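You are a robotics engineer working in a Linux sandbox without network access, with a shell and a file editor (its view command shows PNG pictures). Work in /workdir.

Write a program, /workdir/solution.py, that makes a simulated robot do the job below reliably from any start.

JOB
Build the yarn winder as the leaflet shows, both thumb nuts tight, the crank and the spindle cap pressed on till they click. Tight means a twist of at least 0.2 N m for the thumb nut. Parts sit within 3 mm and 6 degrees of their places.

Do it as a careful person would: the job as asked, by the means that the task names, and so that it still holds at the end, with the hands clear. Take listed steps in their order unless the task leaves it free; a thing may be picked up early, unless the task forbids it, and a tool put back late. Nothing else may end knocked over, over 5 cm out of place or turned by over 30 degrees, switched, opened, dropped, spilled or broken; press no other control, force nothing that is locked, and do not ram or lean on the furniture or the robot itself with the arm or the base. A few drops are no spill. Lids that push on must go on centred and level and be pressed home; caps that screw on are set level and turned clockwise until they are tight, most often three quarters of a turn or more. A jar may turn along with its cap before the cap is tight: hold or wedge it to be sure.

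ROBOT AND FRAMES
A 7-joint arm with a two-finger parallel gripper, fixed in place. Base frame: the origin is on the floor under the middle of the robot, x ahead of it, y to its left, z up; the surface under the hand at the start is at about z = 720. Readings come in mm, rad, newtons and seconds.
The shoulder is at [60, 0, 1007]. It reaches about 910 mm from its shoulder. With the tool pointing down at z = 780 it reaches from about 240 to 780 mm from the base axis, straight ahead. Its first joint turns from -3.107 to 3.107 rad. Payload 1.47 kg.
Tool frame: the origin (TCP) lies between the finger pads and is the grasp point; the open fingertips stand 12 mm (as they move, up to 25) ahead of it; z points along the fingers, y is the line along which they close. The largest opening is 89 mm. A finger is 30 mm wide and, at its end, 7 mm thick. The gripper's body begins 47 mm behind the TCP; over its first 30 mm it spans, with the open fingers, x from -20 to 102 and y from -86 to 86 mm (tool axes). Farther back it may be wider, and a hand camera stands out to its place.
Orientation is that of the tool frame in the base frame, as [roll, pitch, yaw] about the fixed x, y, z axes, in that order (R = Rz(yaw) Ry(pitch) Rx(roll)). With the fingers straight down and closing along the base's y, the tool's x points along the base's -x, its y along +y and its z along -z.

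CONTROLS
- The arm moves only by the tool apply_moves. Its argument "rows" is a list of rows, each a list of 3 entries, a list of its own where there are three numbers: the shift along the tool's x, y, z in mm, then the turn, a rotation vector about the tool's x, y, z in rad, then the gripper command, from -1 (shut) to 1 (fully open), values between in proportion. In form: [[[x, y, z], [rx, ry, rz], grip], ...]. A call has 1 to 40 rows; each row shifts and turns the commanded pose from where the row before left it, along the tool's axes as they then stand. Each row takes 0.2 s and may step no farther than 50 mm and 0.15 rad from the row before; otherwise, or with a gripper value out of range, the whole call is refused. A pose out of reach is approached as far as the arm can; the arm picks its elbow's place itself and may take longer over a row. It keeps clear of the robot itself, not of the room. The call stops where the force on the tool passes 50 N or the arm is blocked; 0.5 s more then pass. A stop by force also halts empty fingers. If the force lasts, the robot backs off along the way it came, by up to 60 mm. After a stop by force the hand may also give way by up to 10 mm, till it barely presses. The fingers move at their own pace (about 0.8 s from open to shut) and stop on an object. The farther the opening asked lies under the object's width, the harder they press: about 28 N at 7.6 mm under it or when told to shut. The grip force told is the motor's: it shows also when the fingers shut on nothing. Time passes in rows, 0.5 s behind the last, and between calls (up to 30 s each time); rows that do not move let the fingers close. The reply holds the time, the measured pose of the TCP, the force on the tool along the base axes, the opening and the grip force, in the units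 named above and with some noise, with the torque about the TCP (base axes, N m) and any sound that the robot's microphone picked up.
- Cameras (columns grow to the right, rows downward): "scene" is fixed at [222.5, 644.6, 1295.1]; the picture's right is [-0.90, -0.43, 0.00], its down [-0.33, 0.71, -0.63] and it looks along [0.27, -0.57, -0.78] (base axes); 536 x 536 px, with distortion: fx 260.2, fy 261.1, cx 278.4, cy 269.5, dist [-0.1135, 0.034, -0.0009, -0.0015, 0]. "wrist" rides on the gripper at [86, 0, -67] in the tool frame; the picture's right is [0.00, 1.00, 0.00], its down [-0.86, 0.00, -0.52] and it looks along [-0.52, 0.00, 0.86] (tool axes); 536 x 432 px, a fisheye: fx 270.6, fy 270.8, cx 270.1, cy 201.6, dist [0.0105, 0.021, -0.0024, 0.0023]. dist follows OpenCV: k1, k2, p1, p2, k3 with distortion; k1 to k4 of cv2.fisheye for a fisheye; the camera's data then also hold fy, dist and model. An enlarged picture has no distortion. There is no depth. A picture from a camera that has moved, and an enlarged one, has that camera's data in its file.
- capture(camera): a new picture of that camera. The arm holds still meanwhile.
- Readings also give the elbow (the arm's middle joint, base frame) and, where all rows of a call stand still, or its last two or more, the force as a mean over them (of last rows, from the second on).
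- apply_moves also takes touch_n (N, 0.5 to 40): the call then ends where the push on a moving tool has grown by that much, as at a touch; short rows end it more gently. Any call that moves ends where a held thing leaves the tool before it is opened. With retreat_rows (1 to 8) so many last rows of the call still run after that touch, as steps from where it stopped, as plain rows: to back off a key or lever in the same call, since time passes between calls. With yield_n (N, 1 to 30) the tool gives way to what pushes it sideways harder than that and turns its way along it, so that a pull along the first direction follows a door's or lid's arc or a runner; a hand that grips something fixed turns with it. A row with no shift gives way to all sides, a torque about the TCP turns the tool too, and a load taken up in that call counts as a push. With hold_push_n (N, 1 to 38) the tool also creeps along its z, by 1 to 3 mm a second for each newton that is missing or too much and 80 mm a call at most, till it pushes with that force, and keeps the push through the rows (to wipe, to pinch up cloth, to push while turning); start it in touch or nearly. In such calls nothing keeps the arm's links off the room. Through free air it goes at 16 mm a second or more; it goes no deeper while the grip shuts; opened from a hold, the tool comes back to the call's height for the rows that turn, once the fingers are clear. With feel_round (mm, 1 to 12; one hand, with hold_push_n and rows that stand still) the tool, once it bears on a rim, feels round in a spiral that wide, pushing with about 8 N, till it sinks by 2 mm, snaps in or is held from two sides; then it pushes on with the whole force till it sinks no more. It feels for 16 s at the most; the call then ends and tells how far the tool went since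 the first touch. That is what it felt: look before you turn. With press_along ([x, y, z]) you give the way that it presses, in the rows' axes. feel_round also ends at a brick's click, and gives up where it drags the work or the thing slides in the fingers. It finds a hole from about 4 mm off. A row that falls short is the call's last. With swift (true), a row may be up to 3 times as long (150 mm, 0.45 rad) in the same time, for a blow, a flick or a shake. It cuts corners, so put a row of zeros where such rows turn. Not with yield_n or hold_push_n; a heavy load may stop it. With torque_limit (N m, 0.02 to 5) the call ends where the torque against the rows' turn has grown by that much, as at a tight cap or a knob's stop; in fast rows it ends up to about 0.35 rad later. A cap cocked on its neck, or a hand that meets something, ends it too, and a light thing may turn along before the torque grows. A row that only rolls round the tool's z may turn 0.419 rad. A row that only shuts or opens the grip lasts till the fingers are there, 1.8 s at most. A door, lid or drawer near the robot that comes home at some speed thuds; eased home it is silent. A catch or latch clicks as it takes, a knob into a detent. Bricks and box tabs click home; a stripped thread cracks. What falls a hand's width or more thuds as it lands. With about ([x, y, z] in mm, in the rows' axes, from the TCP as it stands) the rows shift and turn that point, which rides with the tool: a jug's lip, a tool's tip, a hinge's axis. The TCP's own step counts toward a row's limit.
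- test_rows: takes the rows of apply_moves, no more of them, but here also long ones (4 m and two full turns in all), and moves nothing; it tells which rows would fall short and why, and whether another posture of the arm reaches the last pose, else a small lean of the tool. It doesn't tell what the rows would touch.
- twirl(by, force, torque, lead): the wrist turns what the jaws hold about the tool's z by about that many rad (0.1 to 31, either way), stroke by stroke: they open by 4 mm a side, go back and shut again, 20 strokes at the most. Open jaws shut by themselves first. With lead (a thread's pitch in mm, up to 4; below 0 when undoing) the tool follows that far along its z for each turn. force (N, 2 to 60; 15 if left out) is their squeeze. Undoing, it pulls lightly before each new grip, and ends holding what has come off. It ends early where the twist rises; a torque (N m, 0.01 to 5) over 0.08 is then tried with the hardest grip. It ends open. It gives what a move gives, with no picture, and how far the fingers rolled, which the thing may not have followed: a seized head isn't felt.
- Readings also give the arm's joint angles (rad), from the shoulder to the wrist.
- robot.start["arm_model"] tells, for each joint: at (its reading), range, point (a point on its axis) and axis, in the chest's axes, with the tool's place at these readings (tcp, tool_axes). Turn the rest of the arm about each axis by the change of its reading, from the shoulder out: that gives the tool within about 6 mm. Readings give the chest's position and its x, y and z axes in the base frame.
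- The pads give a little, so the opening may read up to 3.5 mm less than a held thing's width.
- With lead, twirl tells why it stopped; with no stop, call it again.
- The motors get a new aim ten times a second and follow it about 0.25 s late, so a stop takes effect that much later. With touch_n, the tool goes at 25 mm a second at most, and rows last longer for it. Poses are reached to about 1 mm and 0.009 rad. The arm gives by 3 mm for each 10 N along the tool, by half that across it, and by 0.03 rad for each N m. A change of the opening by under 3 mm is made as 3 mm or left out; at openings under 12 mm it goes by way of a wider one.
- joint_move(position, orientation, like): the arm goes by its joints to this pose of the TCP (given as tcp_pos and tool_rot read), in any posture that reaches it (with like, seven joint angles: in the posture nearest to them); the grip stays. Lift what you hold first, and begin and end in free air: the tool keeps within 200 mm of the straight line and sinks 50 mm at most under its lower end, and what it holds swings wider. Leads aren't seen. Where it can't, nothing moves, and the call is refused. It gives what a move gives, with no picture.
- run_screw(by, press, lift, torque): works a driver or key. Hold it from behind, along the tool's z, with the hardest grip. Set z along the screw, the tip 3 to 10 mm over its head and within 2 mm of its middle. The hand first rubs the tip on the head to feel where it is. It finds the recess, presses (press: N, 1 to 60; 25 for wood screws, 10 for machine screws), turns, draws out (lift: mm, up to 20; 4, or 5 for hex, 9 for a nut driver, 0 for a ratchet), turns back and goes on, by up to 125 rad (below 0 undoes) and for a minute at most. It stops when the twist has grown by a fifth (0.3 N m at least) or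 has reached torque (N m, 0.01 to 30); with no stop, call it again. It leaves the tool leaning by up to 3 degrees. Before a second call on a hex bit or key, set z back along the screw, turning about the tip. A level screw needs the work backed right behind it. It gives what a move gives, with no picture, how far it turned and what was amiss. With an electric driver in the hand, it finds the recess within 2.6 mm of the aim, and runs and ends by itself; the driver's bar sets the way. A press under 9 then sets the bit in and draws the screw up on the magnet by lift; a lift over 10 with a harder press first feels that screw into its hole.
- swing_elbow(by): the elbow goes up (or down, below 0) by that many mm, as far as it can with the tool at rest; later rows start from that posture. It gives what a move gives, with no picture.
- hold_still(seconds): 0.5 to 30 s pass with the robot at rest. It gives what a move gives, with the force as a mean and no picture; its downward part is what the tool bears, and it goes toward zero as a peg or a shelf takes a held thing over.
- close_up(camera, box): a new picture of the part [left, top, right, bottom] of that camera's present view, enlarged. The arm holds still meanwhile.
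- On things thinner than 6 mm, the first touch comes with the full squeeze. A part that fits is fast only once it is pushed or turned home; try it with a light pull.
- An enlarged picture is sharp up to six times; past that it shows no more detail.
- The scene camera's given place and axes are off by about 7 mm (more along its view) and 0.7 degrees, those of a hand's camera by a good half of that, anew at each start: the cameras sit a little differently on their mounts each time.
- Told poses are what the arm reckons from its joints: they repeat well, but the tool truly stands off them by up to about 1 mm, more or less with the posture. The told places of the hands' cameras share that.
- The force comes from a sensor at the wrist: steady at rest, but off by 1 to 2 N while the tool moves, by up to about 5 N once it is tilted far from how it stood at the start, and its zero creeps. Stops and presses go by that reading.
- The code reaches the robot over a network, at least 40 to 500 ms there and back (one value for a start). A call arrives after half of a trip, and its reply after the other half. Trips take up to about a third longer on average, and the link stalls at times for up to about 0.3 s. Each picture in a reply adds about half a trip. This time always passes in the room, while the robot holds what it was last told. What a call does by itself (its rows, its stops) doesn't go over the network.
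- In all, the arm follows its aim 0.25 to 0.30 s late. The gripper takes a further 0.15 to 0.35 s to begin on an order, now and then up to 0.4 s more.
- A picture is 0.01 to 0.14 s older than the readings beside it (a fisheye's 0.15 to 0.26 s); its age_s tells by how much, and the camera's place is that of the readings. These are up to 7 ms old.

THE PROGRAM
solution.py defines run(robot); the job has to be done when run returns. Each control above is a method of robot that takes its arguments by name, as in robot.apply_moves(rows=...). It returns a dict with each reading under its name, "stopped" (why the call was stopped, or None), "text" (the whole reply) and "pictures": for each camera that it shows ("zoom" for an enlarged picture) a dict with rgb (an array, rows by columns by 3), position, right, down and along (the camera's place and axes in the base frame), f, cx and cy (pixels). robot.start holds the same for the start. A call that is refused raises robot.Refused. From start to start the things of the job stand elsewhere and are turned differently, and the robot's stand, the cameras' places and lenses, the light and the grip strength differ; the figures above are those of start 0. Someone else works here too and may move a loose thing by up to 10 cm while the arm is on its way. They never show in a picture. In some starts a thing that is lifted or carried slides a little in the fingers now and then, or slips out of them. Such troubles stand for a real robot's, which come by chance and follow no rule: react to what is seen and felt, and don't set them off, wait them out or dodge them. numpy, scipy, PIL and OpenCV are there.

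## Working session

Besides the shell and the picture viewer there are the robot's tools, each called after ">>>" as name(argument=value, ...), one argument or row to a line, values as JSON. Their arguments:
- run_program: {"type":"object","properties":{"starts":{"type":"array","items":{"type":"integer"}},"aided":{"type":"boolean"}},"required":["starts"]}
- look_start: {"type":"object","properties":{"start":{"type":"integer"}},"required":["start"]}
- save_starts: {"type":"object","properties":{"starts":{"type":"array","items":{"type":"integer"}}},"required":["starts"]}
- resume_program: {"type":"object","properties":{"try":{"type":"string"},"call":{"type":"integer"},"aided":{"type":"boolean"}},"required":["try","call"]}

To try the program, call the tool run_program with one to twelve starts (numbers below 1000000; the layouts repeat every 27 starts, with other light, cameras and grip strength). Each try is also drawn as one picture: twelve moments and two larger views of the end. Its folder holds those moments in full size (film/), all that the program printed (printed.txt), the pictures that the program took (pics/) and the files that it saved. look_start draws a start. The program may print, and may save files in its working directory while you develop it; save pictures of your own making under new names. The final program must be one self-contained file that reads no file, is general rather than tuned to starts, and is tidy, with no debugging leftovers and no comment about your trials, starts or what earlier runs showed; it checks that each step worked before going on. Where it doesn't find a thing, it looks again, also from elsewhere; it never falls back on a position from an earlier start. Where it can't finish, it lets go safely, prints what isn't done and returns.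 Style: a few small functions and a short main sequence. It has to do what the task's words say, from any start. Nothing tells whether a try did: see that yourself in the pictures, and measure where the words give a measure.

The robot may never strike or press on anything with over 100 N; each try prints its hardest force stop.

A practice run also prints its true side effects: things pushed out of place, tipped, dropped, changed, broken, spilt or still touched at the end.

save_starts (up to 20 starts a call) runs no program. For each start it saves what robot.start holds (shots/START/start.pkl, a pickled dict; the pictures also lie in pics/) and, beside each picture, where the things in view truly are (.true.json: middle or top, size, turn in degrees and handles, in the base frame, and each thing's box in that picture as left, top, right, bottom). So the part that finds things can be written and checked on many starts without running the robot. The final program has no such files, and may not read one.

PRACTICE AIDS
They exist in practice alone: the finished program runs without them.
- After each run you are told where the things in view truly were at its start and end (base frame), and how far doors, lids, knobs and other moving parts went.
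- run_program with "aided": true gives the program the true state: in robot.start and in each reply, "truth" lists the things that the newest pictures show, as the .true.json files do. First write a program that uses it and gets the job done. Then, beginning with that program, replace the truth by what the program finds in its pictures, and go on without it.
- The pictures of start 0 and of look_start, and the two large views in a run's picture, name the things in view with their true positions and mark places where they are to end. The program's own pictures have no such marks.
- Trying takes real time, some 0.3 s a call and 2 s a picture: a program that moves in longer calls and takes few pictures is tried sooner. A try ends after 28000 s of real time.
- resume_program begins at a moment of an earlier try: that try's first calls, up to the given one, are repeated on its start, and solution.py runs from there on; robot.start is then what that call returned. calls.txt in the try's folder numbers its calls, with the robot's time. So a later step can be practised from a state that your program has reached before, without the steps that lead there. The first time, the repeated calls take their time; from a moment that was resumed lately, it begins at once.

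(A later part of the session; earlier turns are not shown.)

```bash
cd /workdir && cat src/a_geom.py src/b_parts.py
```

```text
"""Builds the yarn winder of the leaflet.

Lengths are in mm, angles in rad, forces in N; poses are 4 x 4 matrices.
"""
from dataclasses import dataclass
from functools import lru_cache
from itertools import islice, product

import cv2
import numpy as np
from scipy.spatial.transform import Rotation

TABLE = 720.0
SHOULDER = np.array([60.0, 0.0, 1007.0])
OPEN = 88.8
DEG = np.pi / 180
inv = np.linalg.inv
norm = np.linalg.norm


class Trouble(Exception):
    """A step did not go as planned."""


# ---------------------------------------------------------------- poses

def frame(place=(0, 0, 0), axes=np.eye(3)):
    pose = np.eye(4)
    pose[:3, :3], pose[:3, 3] = axes, place
    return pose


def shift(x=0.0, y=0.0, z=0.0):
    return frame((x, y, z))


def turn(x=0.0, y=0.0, z=0.0):
    return frame(axes=Rotation.from_rotvec((x, y, z)).as_matrix())


def nudge(step):
    """The pose made of a shift and a rotation vector."""
    return frame(step[:3], Rotation.from_rotvec(step[3:6]).as_matrix())


def step_of(pose):
    return np.r_[pose[:3, 3], Rotation.from_matrix(pose[:3, :3]).as_rotvec()]


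def carry(pose, points):
    return np.asarray(points) @ pose[:3, :3].T + pose[:3, 3]


def unit(vectors):
    return vectors / (norm(vectors, axis=-1, keepdims=True) + 1e-12)


def wrap(angle, period=2 * np.pi):
    return (angle + period / 2) % period - period / 2


def bearing(place):
    return np.arctan2(place[1] - SHOULDER[1], place[0] - SHOULDER[0])


def yaw(pose):
    return np.arctan2(pose[1, 0], pose[0, 0])


def tool(place, heading, lean=0.0):
    """Fingers down, the camera toward heading; a lean swings the fingers that way."""
    return shift(*place) @ turn(z=heading) @ turn(y=-lean) @ turn(x=np.pi)


def heading_of(pose):
    return np.arctan2(pose[0, 1], -pose[1, 1])


# ---------------------------------------------------------------- shapes
# edges(eye) gives points and tangents of what a camera sees as lines,
# holds(points) tells what is inside, skin(gap) samples the surface.

def spread(low, high, gap):
    return np.linspace(low, high, int(np.ceil(abs(high - low) / gap)) + 1)


def circle(radius, z, x=0.0, y=0.0, count=32):
    angle = (np.arange(count) + 0.5) * 2 * np.pi / count
    cos, sin = np.cos(angle), np.sin(angle)
    return np.c_[x + radius * cos, y + radius * sin, z + 0 * cos], np.c_[-sin, cos, 0 * cos]


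def stroke(start, end, count):
    start, end = np.array(start, float), np.array(end, float)
    share = (np.arange(count)[:, None] + 0.75) / (count + 0.5)
    return start + (end - start) * share, np.tile(unit(end - start), (count, 1))


def joined(lines):
    return tuple(np.vstack(column) for column in zip(*lines))


class Mark:
    """Lines on a surface."""
    colour = None

    def __init__(self, *lines):
        self.points, self.tangents = joined(lines)

    def edges(self, eye):
        return self.points, self.tangents

    def holds(self, points):
        return np.zeros(points.shape[:-1], bool)

    def skin(self, gap):
        return self.points


class Wire(Mark):
    """A round wire along lines."""

    def __init__(self, radius, *lines):
        super().__init__(*lines)
        self.radius = radius

    def edges(self, eye):
        aside = self.radius * unit(np.cross(self.tangents, eye - self.points))
        return joined([(self.points + side * aside, self.tangents) for side in (-1, 1)])

    def skin(self, gap):
        ways = np.vstack([np.eye(3), -np.eye(3)])
        return (self.points[:, None] + self.radius * ways).reshape(-1, 3)


class Box:
    def __init__(self, xs, ys, zs, colour=None):
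        self.low, self.high = np.sort(np.array([xs, ys, zs], float)).T
        self.colour = colour

    def edges(self, eye):
        corners = np.array(list(product(*zip(self.low, self.high))))
        pairs = [(corners[i], corners[i | bit]) for bit in (1, 2, 4) for i in range(8) if not i & bit]
        return joined([stroke(a, b, int(np.clip(norm(b - a) / 4, 3, 30))) for a, b in pairs])

    def holds(self, points):
        return np.all((points > self.low + 0.12) & (points < self.high - 0.12), -1)

    def skin(self, gap):
        axes = [spread(a, b, gap) for a, b in zip(self.low, self.high)]
        points = np.stack(np.meshgrid(*axes), -1).reshape(-1, 3)
        return points[((points == self.low) | (points == self.high)).any(1)]


class Rod:
    """A turned part along z; the profile lists (z, radius) from its foot up."""

    def __init__(self, profile, colour=None, x=0.0, y=0.0):
        self.profile, self.colour, self.x, self.y = np.array(profile, float), colour, x, y

    def edges(self, eye):
        lines = [circle(radius, z, self.x, self.y) for z, radius in self.profile]
        away = complex(eye[0] - self.x, eye[1] - self.y) + 1e-6
        for (z0, r0), (z1, r1) in zip(self.profile, self.profile[1:]):
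            cos = (r0 + (r1 - r0) * (eye[2] - z0) / (z1 - z0)) / abs(away) if z1 - z0 > 2.5 else 1
            for side in (-1, 1) if abs(cos) < 0.9 else ():
                way = np.exp(1j * (np.angle(away) + side * np.arccos(cos)))
                ends = [(self.x + r * way.real, self.y + r * way.imag, z) for z, r in ((z0, r0), (z1, r1))]
                lines.append(stroke(*ends, int(np.clip((z1 - z0) / 3, 5, 20))))
        return joined(lines)

    def holds(self, points):
        radius = np.interp(points[..., 2], *self.profile.T, left=0, right=0)
        within = (points[..., 2] > self.profile[0, 0] + 0.12) & (points[..., 2] < self.profile[-1, 0] - 0.12)
        return within & (np.hypot(points[..., 0] - self.x, points[..., 1] - self.y) < radius - 0.12)

    def skin(self, gap):
        path = np.vstack([[self.profile[0, 0], 0], self.profile, [self.profile[-1, 0], 0]])
        rings = [ring for a, b in zip(path, path[1:]) for ring in np.linspace(a, b, int(norm(b - a) / gap) + 2)]
        return np.vstack([circle(r, z, self.x, self.y, int(6.3 * r / gap) + 4)[0] for z, r in rings])


def teeth(count):
    """The top outline of a 10 mm thick gear of module 3, with a tooth along x."""
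    pitch, lines = 1.5 * count, []
    for k, side in product(range(count), (-1, 1)):
        flank = carry(turn(z=2 * np.pi * k / count), [
            (pitch - 3.5, 2.3 * side, 10), (pitch - 0.3, 2.0 * side, 10),
            (pitch + 0.3, 1.85 * side, 10), (pitch + 2.5, 0.7 * side, 10)])
        lines += [stroke(*flank[:2], 2), stroke(*flank[2:], 2)]
    return Mark(*lines)


@lru_cache(maxsize=None)
def skin(shape, gap):
    return np.vstack([piece.skin(gap) for piece in shape])


# ---------------------------------------------------------------- the hand

def fingertip(width):
    """How far the fingertips stand ahead of the TCP at this opening."""
    return np.sqrt(55 ** 2 - (width / 2 - 8.9) ** 2) - 30


@lru_cache(maxsize=None)
def hand_shape(width, tip):
    half = width / 2
    shape = [Box((-21, 29), (-52, 52), (-75, -47)), Box((-37, 37), (-54, 54), (-181, -75)),
             Box((-57, -33), (-17, 17), (-121, -82)), Box((72, 111), (-13, 13), (-103, -65)),
             Wire(7, stroke((34, 0, -125), (85, 0, -91), 12)), Rod([(-260, 52), (-181, 52)])]
    for side in (-1, 1):
        knuckle = (0, side * (half + 43), -55 - 0.36 * max(width - 25, 0))
        shape += [Box((-16, 16), (side * half, side * (half + 7)), (tip - 11, tip)),
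                  Box((-16, 16), (side * half, side * (half + 13.5)), (tip - 46, tip - 11)),
                  Wire(9, stroke((0, side * (half + 11), tip - 44), knuckle, 10))]
    return tuple(shape)


# ---------------------------------------------------------------- the kit
# Each part stands on z = 0. The base's x runs toward the guides' rings, its y to the back.

X, Y, Z = np.eye(3)
RED_PIN, BLUE_PIN, SPINDLE_PIN, POSTS = -50.0, 16.6, 59.2, (-110.0, 110.0)
BASE = (
    Box((-135, 180), (-56, 56), (0, 22), "tan"),
    *[Rod([(22, 8), (25, 8), (25, 4), (49, 4)], x=x) for x in (RED_PIN, BLUE_PIN, SPINDLE_PIN)],
    *[Rod([(22, 7), (38, 7), (38, 2.9), (54.5, 2.9)], x=x) for x in POSTS],
    *[Rod([(22, 11.8), (22.2, 11.8)], colour, 158, y) for colour, y in (("purple", 30), ("orange", -30))],
    Mark(*[circle(4, 22.8, x, y, 16) for x in (-120, 120) for y in (-42, 42)],
         *[circle(3.7, 22.2, 158, y, 16) for y in (-30, 30)]))
BRIDGE_REST = tuple(Box((x - 7, x + 7), (-26, 26), (0, 18)) for x in (-85, 85))
GUIDE_BLOCK = (Box((-55, 55), (-25, 25), (0, 24), "black"),)


@dataclass(eq=False)
class Part:
    name: str
    shape: tuple
    seat: np.ndarray            # its pose on the base
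    entry: float                # how far over its seat it meets what takes it
    grips: tuple                # (point, line of closing, width)
    tilts: tuple                # the other ways in which it can rest, in degrees from upright
    turns: int = 24             # it fits in so many turns about its axis
    round: bool = True          # no picture tells its turn
    spare_grips: tuple = ()     # good for moving it about, not for fitting it


def gear(name, colour, count, hub, pin, grips, tilt, *marks):
    root = 1.5 * count - 3.75
    shape = (Rod([(0, root), (10, root)], colour), Rod([(10, 9), *hub], colour), teeth(count), *marks)
    return Part(name, shape, shift(pin, 0, 25), 24, grips, (tilt,), count, False)


def nut(name, post):
    shape = (Rod([(0, 8), (6, 8), (6, 12.8), (13.3, 12.8), (14, 12.1)], "brass"),
             Mark(circle(3.2, 14), circle(3.2, 0)))
    return Part(name, shape, shift(post, 0, 46), 9, (((0, 0, 12), Y, 26),), (90, 180))


def guide(name, colour, height, y):
    points, tangents = circle(7.5, 0, count=24)
    eye = points[:, ::-1] + (0, 0, height - 10), tangents[:, ::-1]
    shape = (Rod([(0, 3.5), (16, 3.5)]), Rod([(16, 8), (46, 8), (48, 6)], colour),
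             Wire(1.75, stroke((0, 0, 48), (0, 0, height - 20), 24)), Wire(2.5, eye))
    sleeve = [((0, 0, 40), carry(turn(z=angle * DEG), Y), 16) for angle in (0, -20, 20, -40, 40)]
    return Part(name, shape, shift(158, y, 6), 16, (((0, 0, height - 6), X, 5), *sleeve), (90,), 2, False)


RED = gear("red gear", "red", 28, [(42, 9), (43, 8), (43, 5), (54, 5), (55, 4)], RED_PIN, (((0, 0, 36), Y, 18),), 131)
BLUE = gear("blue gear", "blue", 16, [(29, 9), (30, 8)], BLUE_PIN, (((0, 0, 28), Y, 18),), 132, Mark(circle(4.25, 30)))
SPINDLE = gear("spindle gear", "yellow", 12, [(43.5, 9), (43.5, 5), (143.4, 5), (143.4, 3.5), (153, 3.5)],
               SPINDLE_PIN, (((0, 0, 112), Y, 10), ((0, 0, 75), Y, 10), ((0, 0, 36), Y, 18)), 97)
BRIDGE = Part("gear bridge", (
    Box((-125, 125), (-17, 17), (0, 8), "grey"),
    Mark(*[circle(9.6, 8, x) for x in (RED_PIN, BLUE_PIN, SPINDLE_PIN)], *[circle(3.3, 8, x, 0, 16) for x in POSTS])),
    shift(0, 0, 38), 140, (((-15, 0, 7), Y, 34),), (), 1, False)
NUTS = nut("left thumb nut", POSTS[0]), nut("right thumb nut", POSTS[1])
CRANK = Part("winder crank", (
    Rod([(0, 12), (14, 12)], "black"), Box((-7, 7), (-58, -10), (0, 8), "black"),
    Rod([(8, 5), (12, 8), (36, 8), (40, 5)], "brown", y=-49.5), Mark(circle(5.2, 14))),
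    shift(RED_PIN, 0, 68), 12, (((0, 0, 13), X, 24),), (), 1, False,
    (((0, 0, 7), Z, 14), *[((0, -49.5, 28), unit(Y + side * 0.07 * X), 16) for side in (-1, 1)]))
PLATTER = Part("cone platter", (Rod([(0, 40), (6, 40), (6, 24), (18, 24)], "tan"), Mark(circle(5.3, 18), circle(5.3, 0))),
               shift(SPINDLE_PIN, 0, 68.5), 109.5, (((0, 0, 17), Y, 48),), (180,), spare_grips=(((0, 0, 3), Y, 80),))
CONE = Part("winding cone", (Rod([(0, 23.5), (81, 13.5), (82, 12.5)], "brown"), Mark(circle(5.3, 82))),
            shift(SPINDLE_PIN, 0, 86.5), 91.5, (((0, 0, 62), Y, 35),), (97,))
CAP = Part("spindle cap", (Rod([(0, 11), (14, 11)], "black"),), shift(SPINDLE_PIN, 0, 168.5), 9.5,
           (((0, 0, 12), Y, 22),), (90, 180))
GUIDES = guide("tall yarn guide", "purple", 132, 30), guide("short yarn guide", "orange", 87, -30)
STEPS = (RED, BLUE, SPINDLE, BRIDGE, *NUTS, CRANK, PLATTER, CONE, CAP, *GUIDES)
GUIDE_SOCKETS = dict(zip(GUIDES, (shift(30, 0, 8), shift(-30, 0, 8))))
```

```bash
cd /workdir && cat src/c_vision.py src/d_search.py
```

```text
# ---------------------------------------------------------------- pictures

class View:
    """A picture, its camera, and what of the hand stands in front of it."""

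    def __init__(self, picture, mount=np.eye(4), cover=()):
        left, _, right = np.linalg.svd(np.c_[picture["right"], picture["down"], picture["along"]])
        self.told = frame(picture["position"], left @ right)
        self.pose = self.told @ mount
        self.focal = np.array([picture["f"], picture.get("fy", picture["f"])])
        self.centre = np.array([picture["cx"], picture["cy"]]) - 0.5
        self.dist, self.fisheye = picture.get("dist"), picture.get("model") == "fisheye"
        self.rgb, self.cover = np.asarray(picture["rgb"]), list(cover)
        self.size = np.array(self.rgb.shape[1::-1])
        self.tone = cv2.GaussianBlur(np.sqrt(self.rgb.astype(np.float32) + 4), (0, 0), 0.8)

    def pixels(self, points):
        """Where points given in the camera's axes show."""
        x, y, z = np.moveaxis(points, -1, 0)
        k, aside = self.dist, np.hypot(x, y) + 1e-9
        if self.fisheye:
            angle = np.arctan2(aside, z)
            scale = angle * np.polyval([*k[::-1], 1], angle ** 2) / aside
            return self.centre + self.focal * np.stack([x * scale, y * scale], -1)
        a, b = x / np.maximum(z, 1e-3), y / np.maximum(z, 1e-3)
        if k is not None:
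            square = np.minimum(a * a + b * b, 4)
            scale = np.polyval([k[4], k[1], k[0], 1], square)
            a, b = (a * scale + 2 * k[2] * a * b + k[3] * (square + 2 * a * a),
                    b * scale + 2 * k[3] * a * b + k[2] * (square + 2 * b * b))
        return self.centre + self.focal * np.stack([a, b], -1)

    def project(self, points):
        return self.pixels(carry(inv(self.pose), points))

    def shows(self, pixels):
        return np.all((pixels > 3) & (pixels < self.size - 4), -1)


def sample(image, pixels):
    pixels = np.clip(pixels, -10, 5000).astype(np.float32)
    return cv2.remap(image, pixels[..., 0], pixels[..., 1], cv2.INTER_LINEAR, borderMode=cv2.BORDER_REPLICATE)


def in_sight(points, eye, things):
    """Which points the eye sees past the things, a list of (shape, pose)."""
    steps = np.r_[np.arange(0.6, 6, 0.6), np.arange(6, 30, 2), np.arange(30, 200, 4)]
    rays = points[:, None] + unit(eye - points)[:, None] * steps[:, None]
    before_eye = steps < norm(eye - points, axis=1)[:, None] - 40
    hidden = np.zeros(len(points), bool)
    for shape, pose in things:
        local = carry(inv(pose), rays)
        for piece in shape:
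            hidden |= (piece.holds(local) & before_eye).any(1)
    return ~hidden


def nearest_edges(view, pixels, normals, reach):
    """For each point, the offset along its normal to the best edge, and that edge's weight."""
    offsets = np.arange(-np.ceil(reach) - 1, np.ceil(reach) + 1.1, 0.5)
    along = normals[:, None, ::-1] * (1, -1)
    lines = pixels[:, None] + normals[:, None] * offsets[:, None]
    tone = sum(sample(view.tone, lines + k * along) for k in (-1, 0, 1)) / 3
    slope = norm(tone[:, 2:] - tone[:, :-2], axis=2)
    before, here, after, offsets = slope[:, :-2], slope[:, 1:-1], slope[:, 2:], offsets[2:-2]
    merit = ((here >= before) & (here > after)) * np.minimum(here, 1.5) * np.exp(-(offsets / reach) ** 2)
    best = np.arange(len(pixels)), merit.argmax(1)
    fine = 0.25 * (before - after)[best] / np.minimum((before - 2 * here + after)[best], -1e-6)
    return offsets[best[1]] + np.clip(fine, -0.5, 0.5), np.clip((here[best] - 0.15) / 0.5, 0, 1) * (merit[best] > 0)


def common_shift(view, pixels, normals, reach):
    """The same for the one shift of the whole outline that lays it best on edges."""
    gap = max(1, reach / 16)
    blurred = cv2.GaussianBlur(view.tone, (0, 0), 0.7 * gap)
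    shifts = np.array([s for s in product(np.arange(-16, 17) * gap, repeat=2) if np.hypot(*s) <= reach + 1])
    dx, dy = (sample(cv2.Sobel(blurred, -1, *order, scale=gap / 4), pixels[:, None] + shifts)
              for order in ((1, 0), (0, 1)))
    nx, ny = normals.T[:, :, None, None].astype(np.float32)
    across, along = norm(dx * nx + dy * ny, axis=2), norm(dx * ny - dy * nx, axis=2)
    merit = ((across - along) / (np.hypot(across, along) + 0.6)).mean(0)
    return normals @ shifts[merit.argmax()], np.ones(len(pixels))


def outline(view, shape, pose, camera, others=()):
    """The shape's edge points that the view shows, with their pixels and normals."""
    seen = inv(camera) @ pose
    points, tangents = joined([piece.edges(inv(seen)[:3, 3]) for piece in shape])
    pixels = view.pixels(carry(seen, points))
    along = unit(view.pixels(carry(seen, points + 0.1 * tangents)) - pixels)
    keep = view.shows(pixels)
    keep[keep] = in_sight(carry(pose, points[keep]), camera[:3, 3], [(shape, pose), *view.cover, *others])
    return points[keep], pixels[keep], along[keep, ::-1] * (-1, 1)


def fit_edges(views, shape, poses, sigma, search, others=()):
    """Adjusts x, of prior spread sigma about 0, till the shape's outline lies on the views' edges.

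    poses(x, view) gives the poses of shape and camera. Returns x and the share of the outline found.
    """
    sigma = np.maximum(np.array(sigma, float), 1e-6)
    x, support = np.zeros(len(sigma)), 0.0
    stages = [(common_shift, search)] * (search > 1.5)
    stages += [(nearest_edges, mm) for mm in (7, 5, 4, 3, 2.2, 1.6, 1.1, 0.7, 0.5) if mm <= max(search / 2, 1.6)]
    for finder, mm in stages:
        blocks = []
        for view in views:
            pose, camera = poses(x, view)
            points, pixels, normals = outline(view, shape, pose, camera, others)
            if len(points) < 8:
                continue
            scale = view.focal[0] / np.median(norm(carry(pose, points) - camera[:3, 3], axis=1))
            offsets, weights = finder(view, pixels, normals, max(2, mm * scale))
            moved = [view.pixels(carry(inv(c) @ p, points)) for p, c in (poses(x + d, view) for d in np.diag(sigma / 100))]
            slopes = ((np.array(moved) - pixels) * normals).sum(2).T * 100
            blocks.append(np.c_[offsets, slopes, weights] / np.r_[[max(scale, 2)] * (len(x) + 1), 1])
        if not blocks:
            return x, 0.0
        rows = np.vstack(blocks)
        offsets, slopes, strength, change = rows[:, 0], rows[:, 1:-1], rows[:, -1], np.zeros(len(x))
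        for k in range(6):
            width = max(0.15, (2 * mm if finder is common_shift else mm / 2) * 0.7 ** k)
            weights = strength / (1 + ((offsets - slopes @ change) / width) ** 2) ** 2 / 0.4 ** 2
            change = np.linalg.solve(slopes.T * weights @ slopes + np.eye(len(x)), slopes.T * weights @ offsets - x / sigma)
        x = x + change * sigma
        support = np.mean(strength * (abs(offsets - slopes @ change) < 0.3))
    return x, support


def fit_pose(views, shape, guess, sigma, search=0, others=()):
    """The shape's pose near guess; sigma holds the freedom along and about its own axes."""
    x, support = fit_edges(views, shape, lambda x, view: (guess @ nudge(x), view.pose), sigma, search, others)
    return guess @ nudge(x), support


# ---------------------------------------------------------------- searching by colour

# Hue (degrees) and its spread, then the ranges of saturation and of brightness against the table's.
COLOURS = {
    "red": (-3, 14, (0.55, 3), (-1, 2)), "blue": (132, 22, (0.25, 3), (-1, 2)),
    "tan": (-58, 13, (0.22, 0.7), (0.15, 2)), "brown": (-42, 15, (0.2, 0.9), (-1.2, 0.4)),
    "yellow": (-80, 10, (0.85, 3), (-0.8, 2)), "brass": (-77, 11, (0.45, 1.4), (-0.6, 2)),
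    "purple": (58, 25, (0.3, 3), (-1.2, 2)), "orange": (-48, 13, (0.62, 3), (-0.5, 2)),
    "black": (0, 1e4, (-1, 0.1), (-4, -0.25)), "grey": (0, 1e4, (-1, 0.1), (-0.5, 3)),
    "table": (-140, 35, (0.085, 0.33), (-1.6, 0.7))}


def within(value, limits, softness):
    return np.clip(np.minimum(value - limits[0], limits[1] - value) / softness + 0.5, 0, 1)


@lru_cache(maxsize=16)
def tints(view):
    """Hue, saturation and brightness of each pixel, with the green table as the measure."""
    logs = np.log(cv2.GaussianBlur(view.rgb.astype(np.float32), (0, 0), 0.8) + 4)
    greenish = (logs[..., 1] > np.maximum(logs[..., 0] + 0.08, logs[..., 2] + 0.02)) & (logs[..., 1] > 3.3)
    logs -= np.median(logs[greenish] if greenish.any() else logs.reshape(-1, 3), 0)
    red, green, blue = np.moveaxis(logs, -1, 0)
    chroma = (red - green - 0.13) + 1j * (blue - green - 0.11)
    return np.angle(chroma), abs(chroma), logs.max(-1)


@lru_cache(maxsize=64)
def likeness(view, colour):
    hue, saturation, brightness = tints(view)
    middle, width, saturations, brightnesses = COLOURS[colour]
    return (np.exp(-(wrap(hue - middle * DEG) / (1.5 * width * DEG)) ** 4) * within(brightness, brightnesses, 0.2)
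            * within(saturation, saturations, 0.05 + 0.15 * saturation)).astype(np.float32)


class Grid:
    """Square cells over the table."""

    def __init__(self, centre, half, cell=2.0):
        self.cell, self.count = cell, 2 * int(half / cell) + 1
        self.corner = np.array(centre[:2]) - cell * (self.count // 2)
        self.places = self.corner + cell * np.moveaxis(np.indices((self.count, self.count)), 0, -1)

    def cells(self, points):
        index = np.clip(np.rint((points[..., :2] - self.corner) / self.cell).astype(int), 0, self.count - 1)
        return index[..., 0], index[..., 1]

    def level(self, height):
        return np.dstack([self.places, np.full((self.count, self.count), TABLE + height)])


def uncovered(view, things=()):
    """1 where the picture shows neither the hand nor one of the things, else 0."""
    mask = np.ones(view.rgb.shape[:2], np.float32)
    for shape, pose in (*view.cover, *things):
        for piece in shape:
            points = carry(inv(view.pose) @ pose, skin((piece,), 8))
            points = points[(points[:, 2] > 0) & (norm(points, axis=1) > 40)]
            if len(points) > 2:
                cv2.fillConvexPoly(mask, cv2.convexHull(np.clip(view.pixels(points), -2000, 2000).astype(np.int32)), 0)
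    mask[[0, -1]] = mask[:, [0, -1]] = 0
    return cv2.erode(mask, np.ones((7, 7)))


class Scan:
    """What some views show of level slices over a grid."""

    def __init__(self, views, grid, things=()):
        self.views, self.grid = views, grid
        self.masks = [uncovered(view, things) for view in views]
        self.pixels = lru_cache(maxsize=None)(
            lambda height: [view.project(grid.level(height)).astype(np.float32) for view in views])
        self.slice = lru_cache(maxsize=None)(self.mean_likeness)

    def per_view(self, colour, height):
        """For each view, the likeness to the colour and whether it sees the cell at all."""
        pixels = self.pixels(height)
        return (np.array([sample(likeness(view, colour), at) for view, at in zip(self.views, pixels)]),
                np.array([sample(mask, at) for mask, at in zip(self.masks, pixels)]))

    def mean_likeness(self, colour, height):
        like, seen = self.per_view(colour, height)
        return (like * seen).sum(0) / np.maximum(seen.sum(0), 1)

    def scores(self, shape, attitude):
        """For each cell, how well the shape's colours show there, and not round about."""
        total = np.zeros((self.grid.count,) * 2, np.float32)
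        for colour, points, weight in probes(shape, attitude):
            for point in points:
                layer = self.slice(colour, 8 * int(np.clip(point[2], 0, 150) // 8) + 4)
                total += weight / len(points) * np.roll(layer, np.rint(-point[:2] / self.grid.cell).astype(int), (0, 1))
        return total

    def best(self, shape, attitudes, prior=1.0):
        """Yields (score, pose) for the places where the shape may stand, the likeliest first."""
        scores = np.array([self.scores(shape, attitude) for attitude in attitudes])
        top = scores.max(0) * prior
        while top.max() > 0.2:
            cell = np.unravel_index(top.argmax(), top.shape)
            yield top[cell], shift(*self.grid.places[cell], TABLE) @ attitudes[scores[:, cell[0], cell[1]].argmax()]
            top[norm(self.grid.places - self.grid.places[cell], axis=2) < 25] = 0


def probes(shape, attitude):
    """Yields (colour, points, weight): points just within the shape, then points just round it."""
    colours = sorted({piece.colour for piece in shape} - {None})
    for colour in colours:
        points = carry(attitude, skin(tuple(piece for piece in shape if piece.colour == colour), 3))
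        rim = cv2.convexHull(points[:, :2].astype(np.float32))[:, 0]
        points = points[np.random.default_rng(0).choice(len(points), 300)]
        outward = np.c_[unit(points[:, :2] - rim.mean(0)), np.zeros(len(points))]
        around = points + 7 * outward
        around = around[[cv2.pointPolygonTest(rim, tuple(point[:2]), True) < -4 for point in around]]
        yield colour, (points - 3 * outward)[:50], 1 / len(colours)
        yield colour, around[:40], -1 / len(colours)


def turned(attitude, count):
    return [turn(z=2 * np.pi * k / count) @ attitude for k in range(count)]
```

```bash
cd /workdir && cat src/e_arm.py src/f_room.py src/g_plan.py
```

```text
# ---------------------------------------------------------------- the arm

UPPER_ARM, FOREARM = 297.7, 351.2


class Slipped(Trouble):
    """The part has left the fingers."""


def wrist_for(pose):
    flange = pose[:3, 3] - 246.8 * pose[:3, 2]
    inward = SHOULDER - flange
    return flange + 76 * unit(inward - (inward @ pose[:3, 2]) * pose[:3, 2])


def stretch(pose):
    """The distance from shoulder to wrist that a pose needs."""
    return norm(wrist_for(pose) - SHOULDER)


def elbow_for(pose):
    """The highest place that the elbow can take at this pose."""
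    way, far = unit(wrist_for(pose) - SHOULDER), stretch(pose)
    along = min((UPPER_ARM ** 2 - FOREARM ** 2 + far ** 2) / (2 * far), UPPER_ARM)
    return SHOULDER + along * way + np.sqrt(UPPER_ARM ** 2 - along ** 2) * unit(Z - way[2] * way)


def wrist_bend(pose):
    """The sine of the hand's downward bend against the forearm; the wrist flips over at zero."""
    wrist = wrist_for(pose)
    across = unit(np.cross(Z, wrist - SHOULDER))
    return pose[:3, 2] @ carry(turn(*across * 102.7 * DEG), unit(wrist - elbow_for(pose)))


def forearm_at(pose):
    """Points round the wrist and the forearm, with the elbow up."""
    ball = np.vstack([circle(72 * np.cos(angle), -72 * np.sin(angle), count=16)[0] for angle in (0, 0.6, 1.2)])
    return (np.linspace(wrist_for(pose), elbow_for(pose), 16)[:12, None] + ball).reshape(-1, 3)


def twist(pose):
    """Roughly the angle of the last joint in the usual posture."""
    return wrap(bearing(pose[:3, 3]) - heading_of(pose))


def between(start, goal, pace=1.0):
    """Poses a row apart from start to goal; the wrist turns the way that its last joint allows."""
    swing = wrap(bearing(goal[:3, 3]) - bearing(start[:3, 3])) - twist(goal) + twist(start)
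    if abs(wrap(swing)) < 0.5 and abs(swing) > np.pi and min(abs(twist(start)), abs(twist(goal))) > 2.95:
        swing = wrap(swing)
    rest, way = step_of(inv(start) @ turn(z=-swing) @ goal)[3:], goal[:3, 3] - start[:3, 3]
    count = max(1, int(np.ceil(max(norm(way) / 40, (abs(swing) + norm(rest)) / 0.14) / pace)))
    return [frame(start[:3, 3] + way * k, (turn(z=swing * k) @ start @ turn(*rest * k))[:3, :3])
            for k in np.arange(1, count + 1) / count]


class Arm:
    def __init__(self, robot):
        self.robot, self.opening, self.mount = robot, OPEN, np.eye(4)
        self.part, self.held, self.part_width = None, None, 0.0     # the part in the hand, and its pose there
        self.clicked = False
        self.note(robot.start)
        self.aim, self.settled, self.landings = self.pose, True, 0
        self.lens = View(robot.start["pictures"]["wrist"])
        self.camera = inv(self.pose) @ self.lens.told

    def note(self, reply):
        self.reply, self.width = reply, reply["grip_width"]
        self.clicked |= any(sound in str(reply.get("heard")) for sound in ("snap", "click"))
        self.pose = frame(reply["tcp_pos"], Rotation.from_euler("xyz", reply["tool_rot"]).as_matrix())

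    def check_hold(self):
        gone = self.width < max(self.part_width - 6, self.part_width / 2) or "left the tool" in str(self.reply["stopped"])
        if self.part and gone:
            raise Slipped("it slipped from the fingers")

    def rows(self, poses):
        steps = [step_of(inv(a) @ b) for a, b in zip([self.aim, *poses], poses)]
        return [[step[:3].tolist(), step[3:].tolist(), 2 * self.opening / OPEN - 1] for step in steps]

    def follow(self, poses, **options):
        """Moves through the poses; tells whether the last one was reached with no stop.

        The robot doesn't tell its commanded pose, so aim is drawn toward where free moves land.
        """
        self.settled, start = False, self.aim
        for k in range(0, len(poses), 40):
            self.note(self.robot.apply_moves(rows=self.rows(poses[k:k + 40]), **options))
            self.aim = poses[k:k + 40][-1]
            miss = step_of(inv(self.aim) @ self.pose)
            if self.reply["stopped"] or "hold_push_n" in options or norm(miss[:3]) > 6 or norm(miss[3:]) > 0.06:
                self.aim, self.landings = self.pose, 0
                self.check_hold()
                return False
        self.check_hold()
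        if not options and norm(step_of(inv(start) @ self.aim) * (1, 1, 1, 30, 30, 30)) > 15:
            self.landings += 1
            self.aim = self.aim @ nudge(miss * max(1 / (self.landings + 0.5), 0.25))
        return True

    def line(self, goal, pace=1.0, **options):
        return self.follow(between(self.aim, goal, pace), **options)

    def can_follow(self, poses):
        return not self.robot.test_rows(rows=self.rows(poses)).get("would fall short")

    def take_posture(self, goal):
        """Goes by the joints to a pose in free air, with the elbow up."""
        usual = [bearing(goal[:3, 3]), 0, 0, 1.9, 0, 1.2, twist(goal)]
        angles = Rotation.from_matrix(goal[:3, :3]).as_euler("xyz")
        self.note(self.robot.joint_move(position=goal[:3, 3].tolist(), orientation=angles.tolist(),
                                        like=[float(angle) for angle in usual]))
        self.aim, self.settled, self.landings = goal, False, 0

    def tangled(self):
        joints = self.reply["joint angles"]
        return abs(joints[2]) > 1.9 or abs(joints[4]) > 2 or abs(wrap(joints[6] - twist(self.pose))) > 2

    def raise_elbow(self):
        sag = elbow_for(self.pose)[2] - self.reply["elbow"][2]
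        if sag > 40:
            self.note(self.robot.swing_elbow(by=float(sag)))
            self.settled = False

    def push(self, force, poses=(), **options):
        """Bears straight down with this force, at rest or through the poses."""
        self.follow(poses or [self.aim] * 10, hold_push_n=force, press_along=(-self.aim[2, :3]).tolist(), **options)

    def set_fingers(self, opening):
        self.opening = float(np.clip(opening, 0, OPEN))
        self.follow([self.aim])

    def rest(self):
        if not self.settled:
            self.note(self.robot.hold_still(seconds=0.5))
            self.settled = True

    def look(self, target=None, field=None):
        """The wrist camera's view, enlarged to a field round a target if one is given."""
        self.rest()
        cover = [(hand_shape(round(self.width), round(fingertip(self.width))), self.pose)]
        if target is None:
            return View(self.robot.capture(camera="wrist")["pictures"]["wrist"], self.mount, cover)
        target = carry(inv(self.pose @ self.camera @ self.mount), target)
        half = np.clip(self.lens.focal[0] * field / norm(target) / 2, 30, 210)
        centre = np.clip(self.lens.pixels(target), half, self.lens.size - half)
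        box = [int(value) for value in (*(centre - half), *(centre + half))]
        return View(self.robot.close_up(camera="wrist", box=box)["pictures"]["zoom"], self.mount, cover)

    def viewpoint(self, target, distance, heading, lean):
        """The pose of the tool from which its camera looks straight at the target."""
        camera = tool((0, 0, 0), heading, lean) @ self.camera
        return tool(target - distance * camera[:3, 2] - camera[:3, 3], heading, lean)


# ---------------------------------------------------------------- the room

def grown(image, mm, cell):
    size = 2 * int(round(mm / cell)) + 1
    return cv2.dilate(image, cv2.getStructuringElement(cv2.MORPH_ELLIPSE, (size, size)))


def distance_to(mask, cell):
    return cell * cv2.distanceTransform((~mask).astype(np.uint8), cv2.DIST_L2, 5)


def blobs(mask, least):
    """The connected parts of a mask that have at least so many cells."""
    _, labels, stats, _ = cv2.connectedComponentsWithStats(mask.astype(np.uint8))
    return mask & (stats[labels, cv2.CC_STAT_AREA] >= least)


class Room:
    """The table's walls, the known things on it, and a height for whatever else stands there."""

    def __init__(self, base):
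        self.base, self.grid = base, Grid(base[:3, 3], 500)
        self.things, self.handled = {"base": (BASE, base)}, set()
        self.walls, self.top, self.hidden, self.bulky, self.clutter = [], None, None, None, None

    def measure(self, scan):
        like, seen = scan.per_view("table", 0)
        green = cv2.morphologyEx(((like * seen).max(0) > 0.6).astype(np.uint8), cv2.MORPH_OPEN, np.ones((4, 4)))
        green = blobs(green > 0, 3000)
        hull = cv2.convexHull(np.argwhere(green)[:, ::-1].astype(np.int32))
        self.top = cv2.fillConvexPoly(np.zeros(green.shape, np.uint8), hull, 1) > 0
        self.hidden = ~green & (distance_to(~self.top, self.grid.cell) > 16)
        thick = distance_to(distance_to(~self.hidden, self.grid.cell) > 65, self.grid.cell) < 95
        self.bulky = self.hidden & thick
        corners = self.grid.places[tuple(cv2.approxPolyDP(hull, 2.5, True)[:, 0, ::-1].T)]
        self.walls = []
        for a, b in zip(corners, np.roll(corners, 1, 0)):
            inward = unit(np.array([a[1] - b[1], b[0] - a[0], 0]))
            inward *= np.sign(inward[:2] @ (self.base[:2, 3] - a))
            if norm(b - a) > 220 and inward[:2] @ (SHOULDER[:2] - a) > 100:
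                self.walls.append((inward, inward[:2] @ a - 5))

    def relief(self, things):
        heights = np.zeros(self.grid.places.shape[:2], np.float32)
        for shape, pose in things:
            points = carry(pose, skin(shape, 1.5))
            np.maximum.at(heights, self.grid.cells(points), points[:, 2] - TABLE)
        return heights

    def note(self, part, pose):
        """Notes where a part is; one that sits in its holder tells the holder's place too."""
        self.things[part], level = (part.shape, pose), pose[2, 2] > 0.99
        if part is BRIDGE and level and abs(pose[2, 3] - TABLE - 10) < 1:
            self.things["rest"] = BRIDGE_REST, shift(z=-10) @ pose
        if part in GUIDES and level and abs(pose[2, 3] - TABLE - 8) < 1 and not self.covers(pose):
            ways = [pose @ turn(z=angle) @ inv(GUIDE_SOCKETS[part]) for angle in (0, np.pi)]
            last = self.things.get("block", (None, ways[0]))[1]
            self.things["block"] = GUIDE_BLOCK, max(ways, key=lambda way: way[:3, 0] @ last[:3, 0])

    def covers(self, pose):
        """Whether the pose is over the base."""
        return bool(BASE[0].holds((inv(self.base) @ pose)[:3, 3] * (1, 1, 0) + Z))

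    def others(self, *left_out):
        return [thing for key, thing in self.things.items() if key not in left_out]

    def size_up_clutter(self, views):
        """Small unknown things count as 45 mm high; big ones rise toward the back, like the leaflet."""
        unexplained = Scan(views, self.grid, self.others()).per_view("table", 0)[1].max(0) > 0.9
        known = distance_to(self.relief(self.others()) > 1, self.grid.cell)
        unknown = self.hidden & (known > 3) & (self.bulky | blobs(self.hidden & unexplained & (known > 8), 25))
        self.clutter, behind = 45 * unknown.astype(np.float32), unknown & self.bulky
        for depth in range(0, 96, 4):
            behind = behind & np.roll(unknown, np.rint(self.base[:2, 1] * depth / self.grid.cell).astype(int), (0, 1))
            self.clutter = np.maximum(self.clutter, behind * np.float32(2.8 * (depth + 4)))


def with_arm(pose, body):
    return np.vstack([carry(pose, body), forearm_at(pose)])


class Space:
    """Tells how near points come to the walls and to the given things."""

    def __init__(self, room, things, clutter=True):
        self.grid, self.walls = room.grid, room.walls
        heights = np.maximum(room.relief(things), room.clutter * clutter)
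        self.maps = {mm: TABLE + grown(heights, mm, self.grid.cell) for mm in (2, 6, 12, 22)}

    def depth(self, points, margin):
        """How far the points lie under the things' tops, with the things widened by the margin."""
        return (self.maps[margin][self.grid.cells(points)] - points[:, 2]).max()

    def wall_gap(self, points):
        return min([(points @ inward).min() - offset for inward, offset in self.walls], default=np.inf)

    def risk(self, points):
        gap = self.wall_gap(points)
        for margin, risk in ((12, 0), (6, 1), (2, 4)):
            if gap > margin + 2 and self.depth(points, margin) < -0.9:
                return risk
        return np.inf

    def freed(self, pose, body):
        """The pose drawn in from the walls and from the arm's limit, and raised clear of all things."""
        start = pose
        for _ in range(3):
            inward = unit((SHOULDER - pose[:3, 3]) * (1, 1, 0))
            pose = shift(*inward * 1.15 * max(stretch(pose) - 641, 0)) @ pose
            for inward, offset in self.walls:
                pose = shift(*inward * max(20 + offset - (with_arm(pose, body) @ inward).min(), 0)) @ pose
            pose = shift(z=max(self.depth(with_arm(pose, body), 22) + 20, start[2, 3] - pose[2, 3])) @ pose
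        return pose

    def route(self, start, goal, body):
        """Poses that carry the body from over start to over goal, rising once and sinking once."""
        poses = [self.freed(pose, body) for pose in (start, *between(start, goal))]
        needed = np.array([pose[2, 3] for pose in poses])
        needed[1:-1] = np.max([needed[:-2], needed[1:-1], needed[2:]], 0)
        heights = np.minimum(np.maximum.accumulate(needed), np.maximum.accumulate(needed[::-1])[::-1])
        return [shift(z=height - pose[2, 3]) @ pose for pose, height in zip(poses, heights)]


@lru_cache(maxsize=None)
def hand_points(opening, width):
    """The hand's surface at this opening, with the fingers as long as they get in closing to width."""
    return skin(hand_shape(opening, max(fingertip(opening), fingertip(width))), 5)


def hand_at(pose, opening, width):
    """These points at a pose; those far from the fingertips are set lower, as they are less well known."""
    points = hand_points(opening, width)
    return carry(pose, points) + np.outer(0.05 * np.minimum(points[:, 2] - 10, 0), Z)


def limb_at(pose, opening, width):
    return np.vstack([hand_at(pose, opening, width), forearm_at(pose)])


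# ---------------------------------------------------------------- choosing a grasp

# Where a thing may meet the pads: across them, and back from their tips.
ASIDES, DEPTHS = (0, -7, 7, -12, 12), (18, 15, 13, 11.5, 10.5, 9.5, 8.5, 7, 5.5, 4.2, 3.2)


@dataclass
class Plan:
    cost: float
    width: float
    pick: np.ndarray        # the tool's pose as it takes the part
    place: np.ndarray       # and as it puts it down


def opening_for(width):
    return min(width + 15, OPEN)


def lean_of(pose):
    return np.arctan2(pose[2, 0], -pose[2, 2])


def workable(pose):
    """Whether the hand leans no farther than it can over a table."""
    return -43 * DEG < lean_of(pose) < 71 * DEG and abs(pose[2, 1]) < 0.2


def awkwardness(pose):
    if not workable(pose) or abs(twist(pose)) > 2.85:
        return np.inf
    lean, bend = lean_of(pose), wrist_bend(pose)
    reach = max(stretch(pose), stretch(shift(z=50) @ pose))
    if reach > 643 or bend < 0.15:
        return np.inf
    leaning = 4 * lean ** 2 + 2 * abs(lean) + 3 * max(-lean, 0)
    return leaning + 0.25 * twist(pose) ** 2 + max(reach - 625, 0) / 10 + 10 * max(0.35 - bend, 0)


def play(aside, depth, lean):
    """How far a thing that meets the pads there can slide down before it is out of them."""
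    return min(depth / np.cos(lean), (16 + np.sign(lean) * aside) / max(abs(np.sin(lean)), 0.01))


def grasps(room, part, grips, poses):
    """Yields (cost, width, the tool's pose in the part's frame) for the deepest grasps
    that keep the hand off the part and off the table at each of the part's poses."""
    spaces = [Space(room, [(part.shape, pose)], False) for pose in poses]
    for rank, (point, across, width) in enumerate(grips):
        ahead = -Z if across[2] == 0 else X
        for side, angle, aside in product((1, -1) if part.turns == 1 else (1,), range(0, 360, 10), ASIDES):
            axes = frame(point, np.c_[np.cross(side * across, ahead), side * across, ahead]) @ turn(y=angle * DEG)
            if not all(workable(pose @ axes) for pose in poses):
                continue
            options = ((depth, axes @ shift(-aside, 0, depth - fingertip(width))) for depth in DEPTHS)
            free = (option for option in options if all(
                space.depth(hand_at(pose @ option[1], opening_for(width), width), 2) < -1.2
                for pose, space in zip(poses, spaces)))
            for depth, grasp in islice(free, 0, 7, 2):
                hold = np.mean([40 / play(aside, depth, lean_of(pose @ axes)) for pose in poses])
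                yield min(rank, 2) + hold + aside ** 2 / 80, width, grasp


def easiest(poses, grasp, width, space):
    """Of the part's poses, each given as (cost, pose), the one where this grasp is easiest: (cost, the tool's pose)."""
    best = np.inf, None
    for cost, k in sorted((cost + awkwardness(pose @ grasp), k) for k, (cost, pose) in enumerate(poses)):
        if cost >= best[0]:
            break
        cost += space.risk(limb_at(poses[k][1] @ grasp, opening_for(width), width))
        if cost < best[0]:
            best = cost, poses[k][1] @ grasp
    return best


def plans(room, part, grips, goals):
    """Ways to take the part from where it lies to one of the goals, (cost, pose), the best first."""
    here, space, found = room.things[part][1], Space(room, room.others(part)), []
    starts = sorted([(0, here @ turn(z=2 * np.pi * k / part.turns)) for k in range(part.turns)],
                    key=lambda start: round(abs(start[1][2, 1]), 2))
    sides = [starts[0][1], starts[0][1] @ turn(z=np.pi)][:1 + (part.turns > 1 and here[2, 2] < 0.99)]
    options = [option for side in sides for option in grasps(room, part, grips, (side, goals[0][1]))]
    for cost, width, grasp in sorted(options, key=lambda option: option[0] + 6 * lean_of(goals[0][1] @ option[2]) ** 2):
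        poses = []
        for end in (starts, goals):
            if cost < (found[-1].cost if len(found) > 5 else np.inf):
                more, pose = easiest(end, grasp, width, space)
                cost, poses = cost + more, [*poses, pose]
        if len(poses) == 2 and cost < np.inf:
            found = sorted([*found, Plan(cost, width, *poses)], key=lambda plan: plan.cost)[:6]
    return found
```

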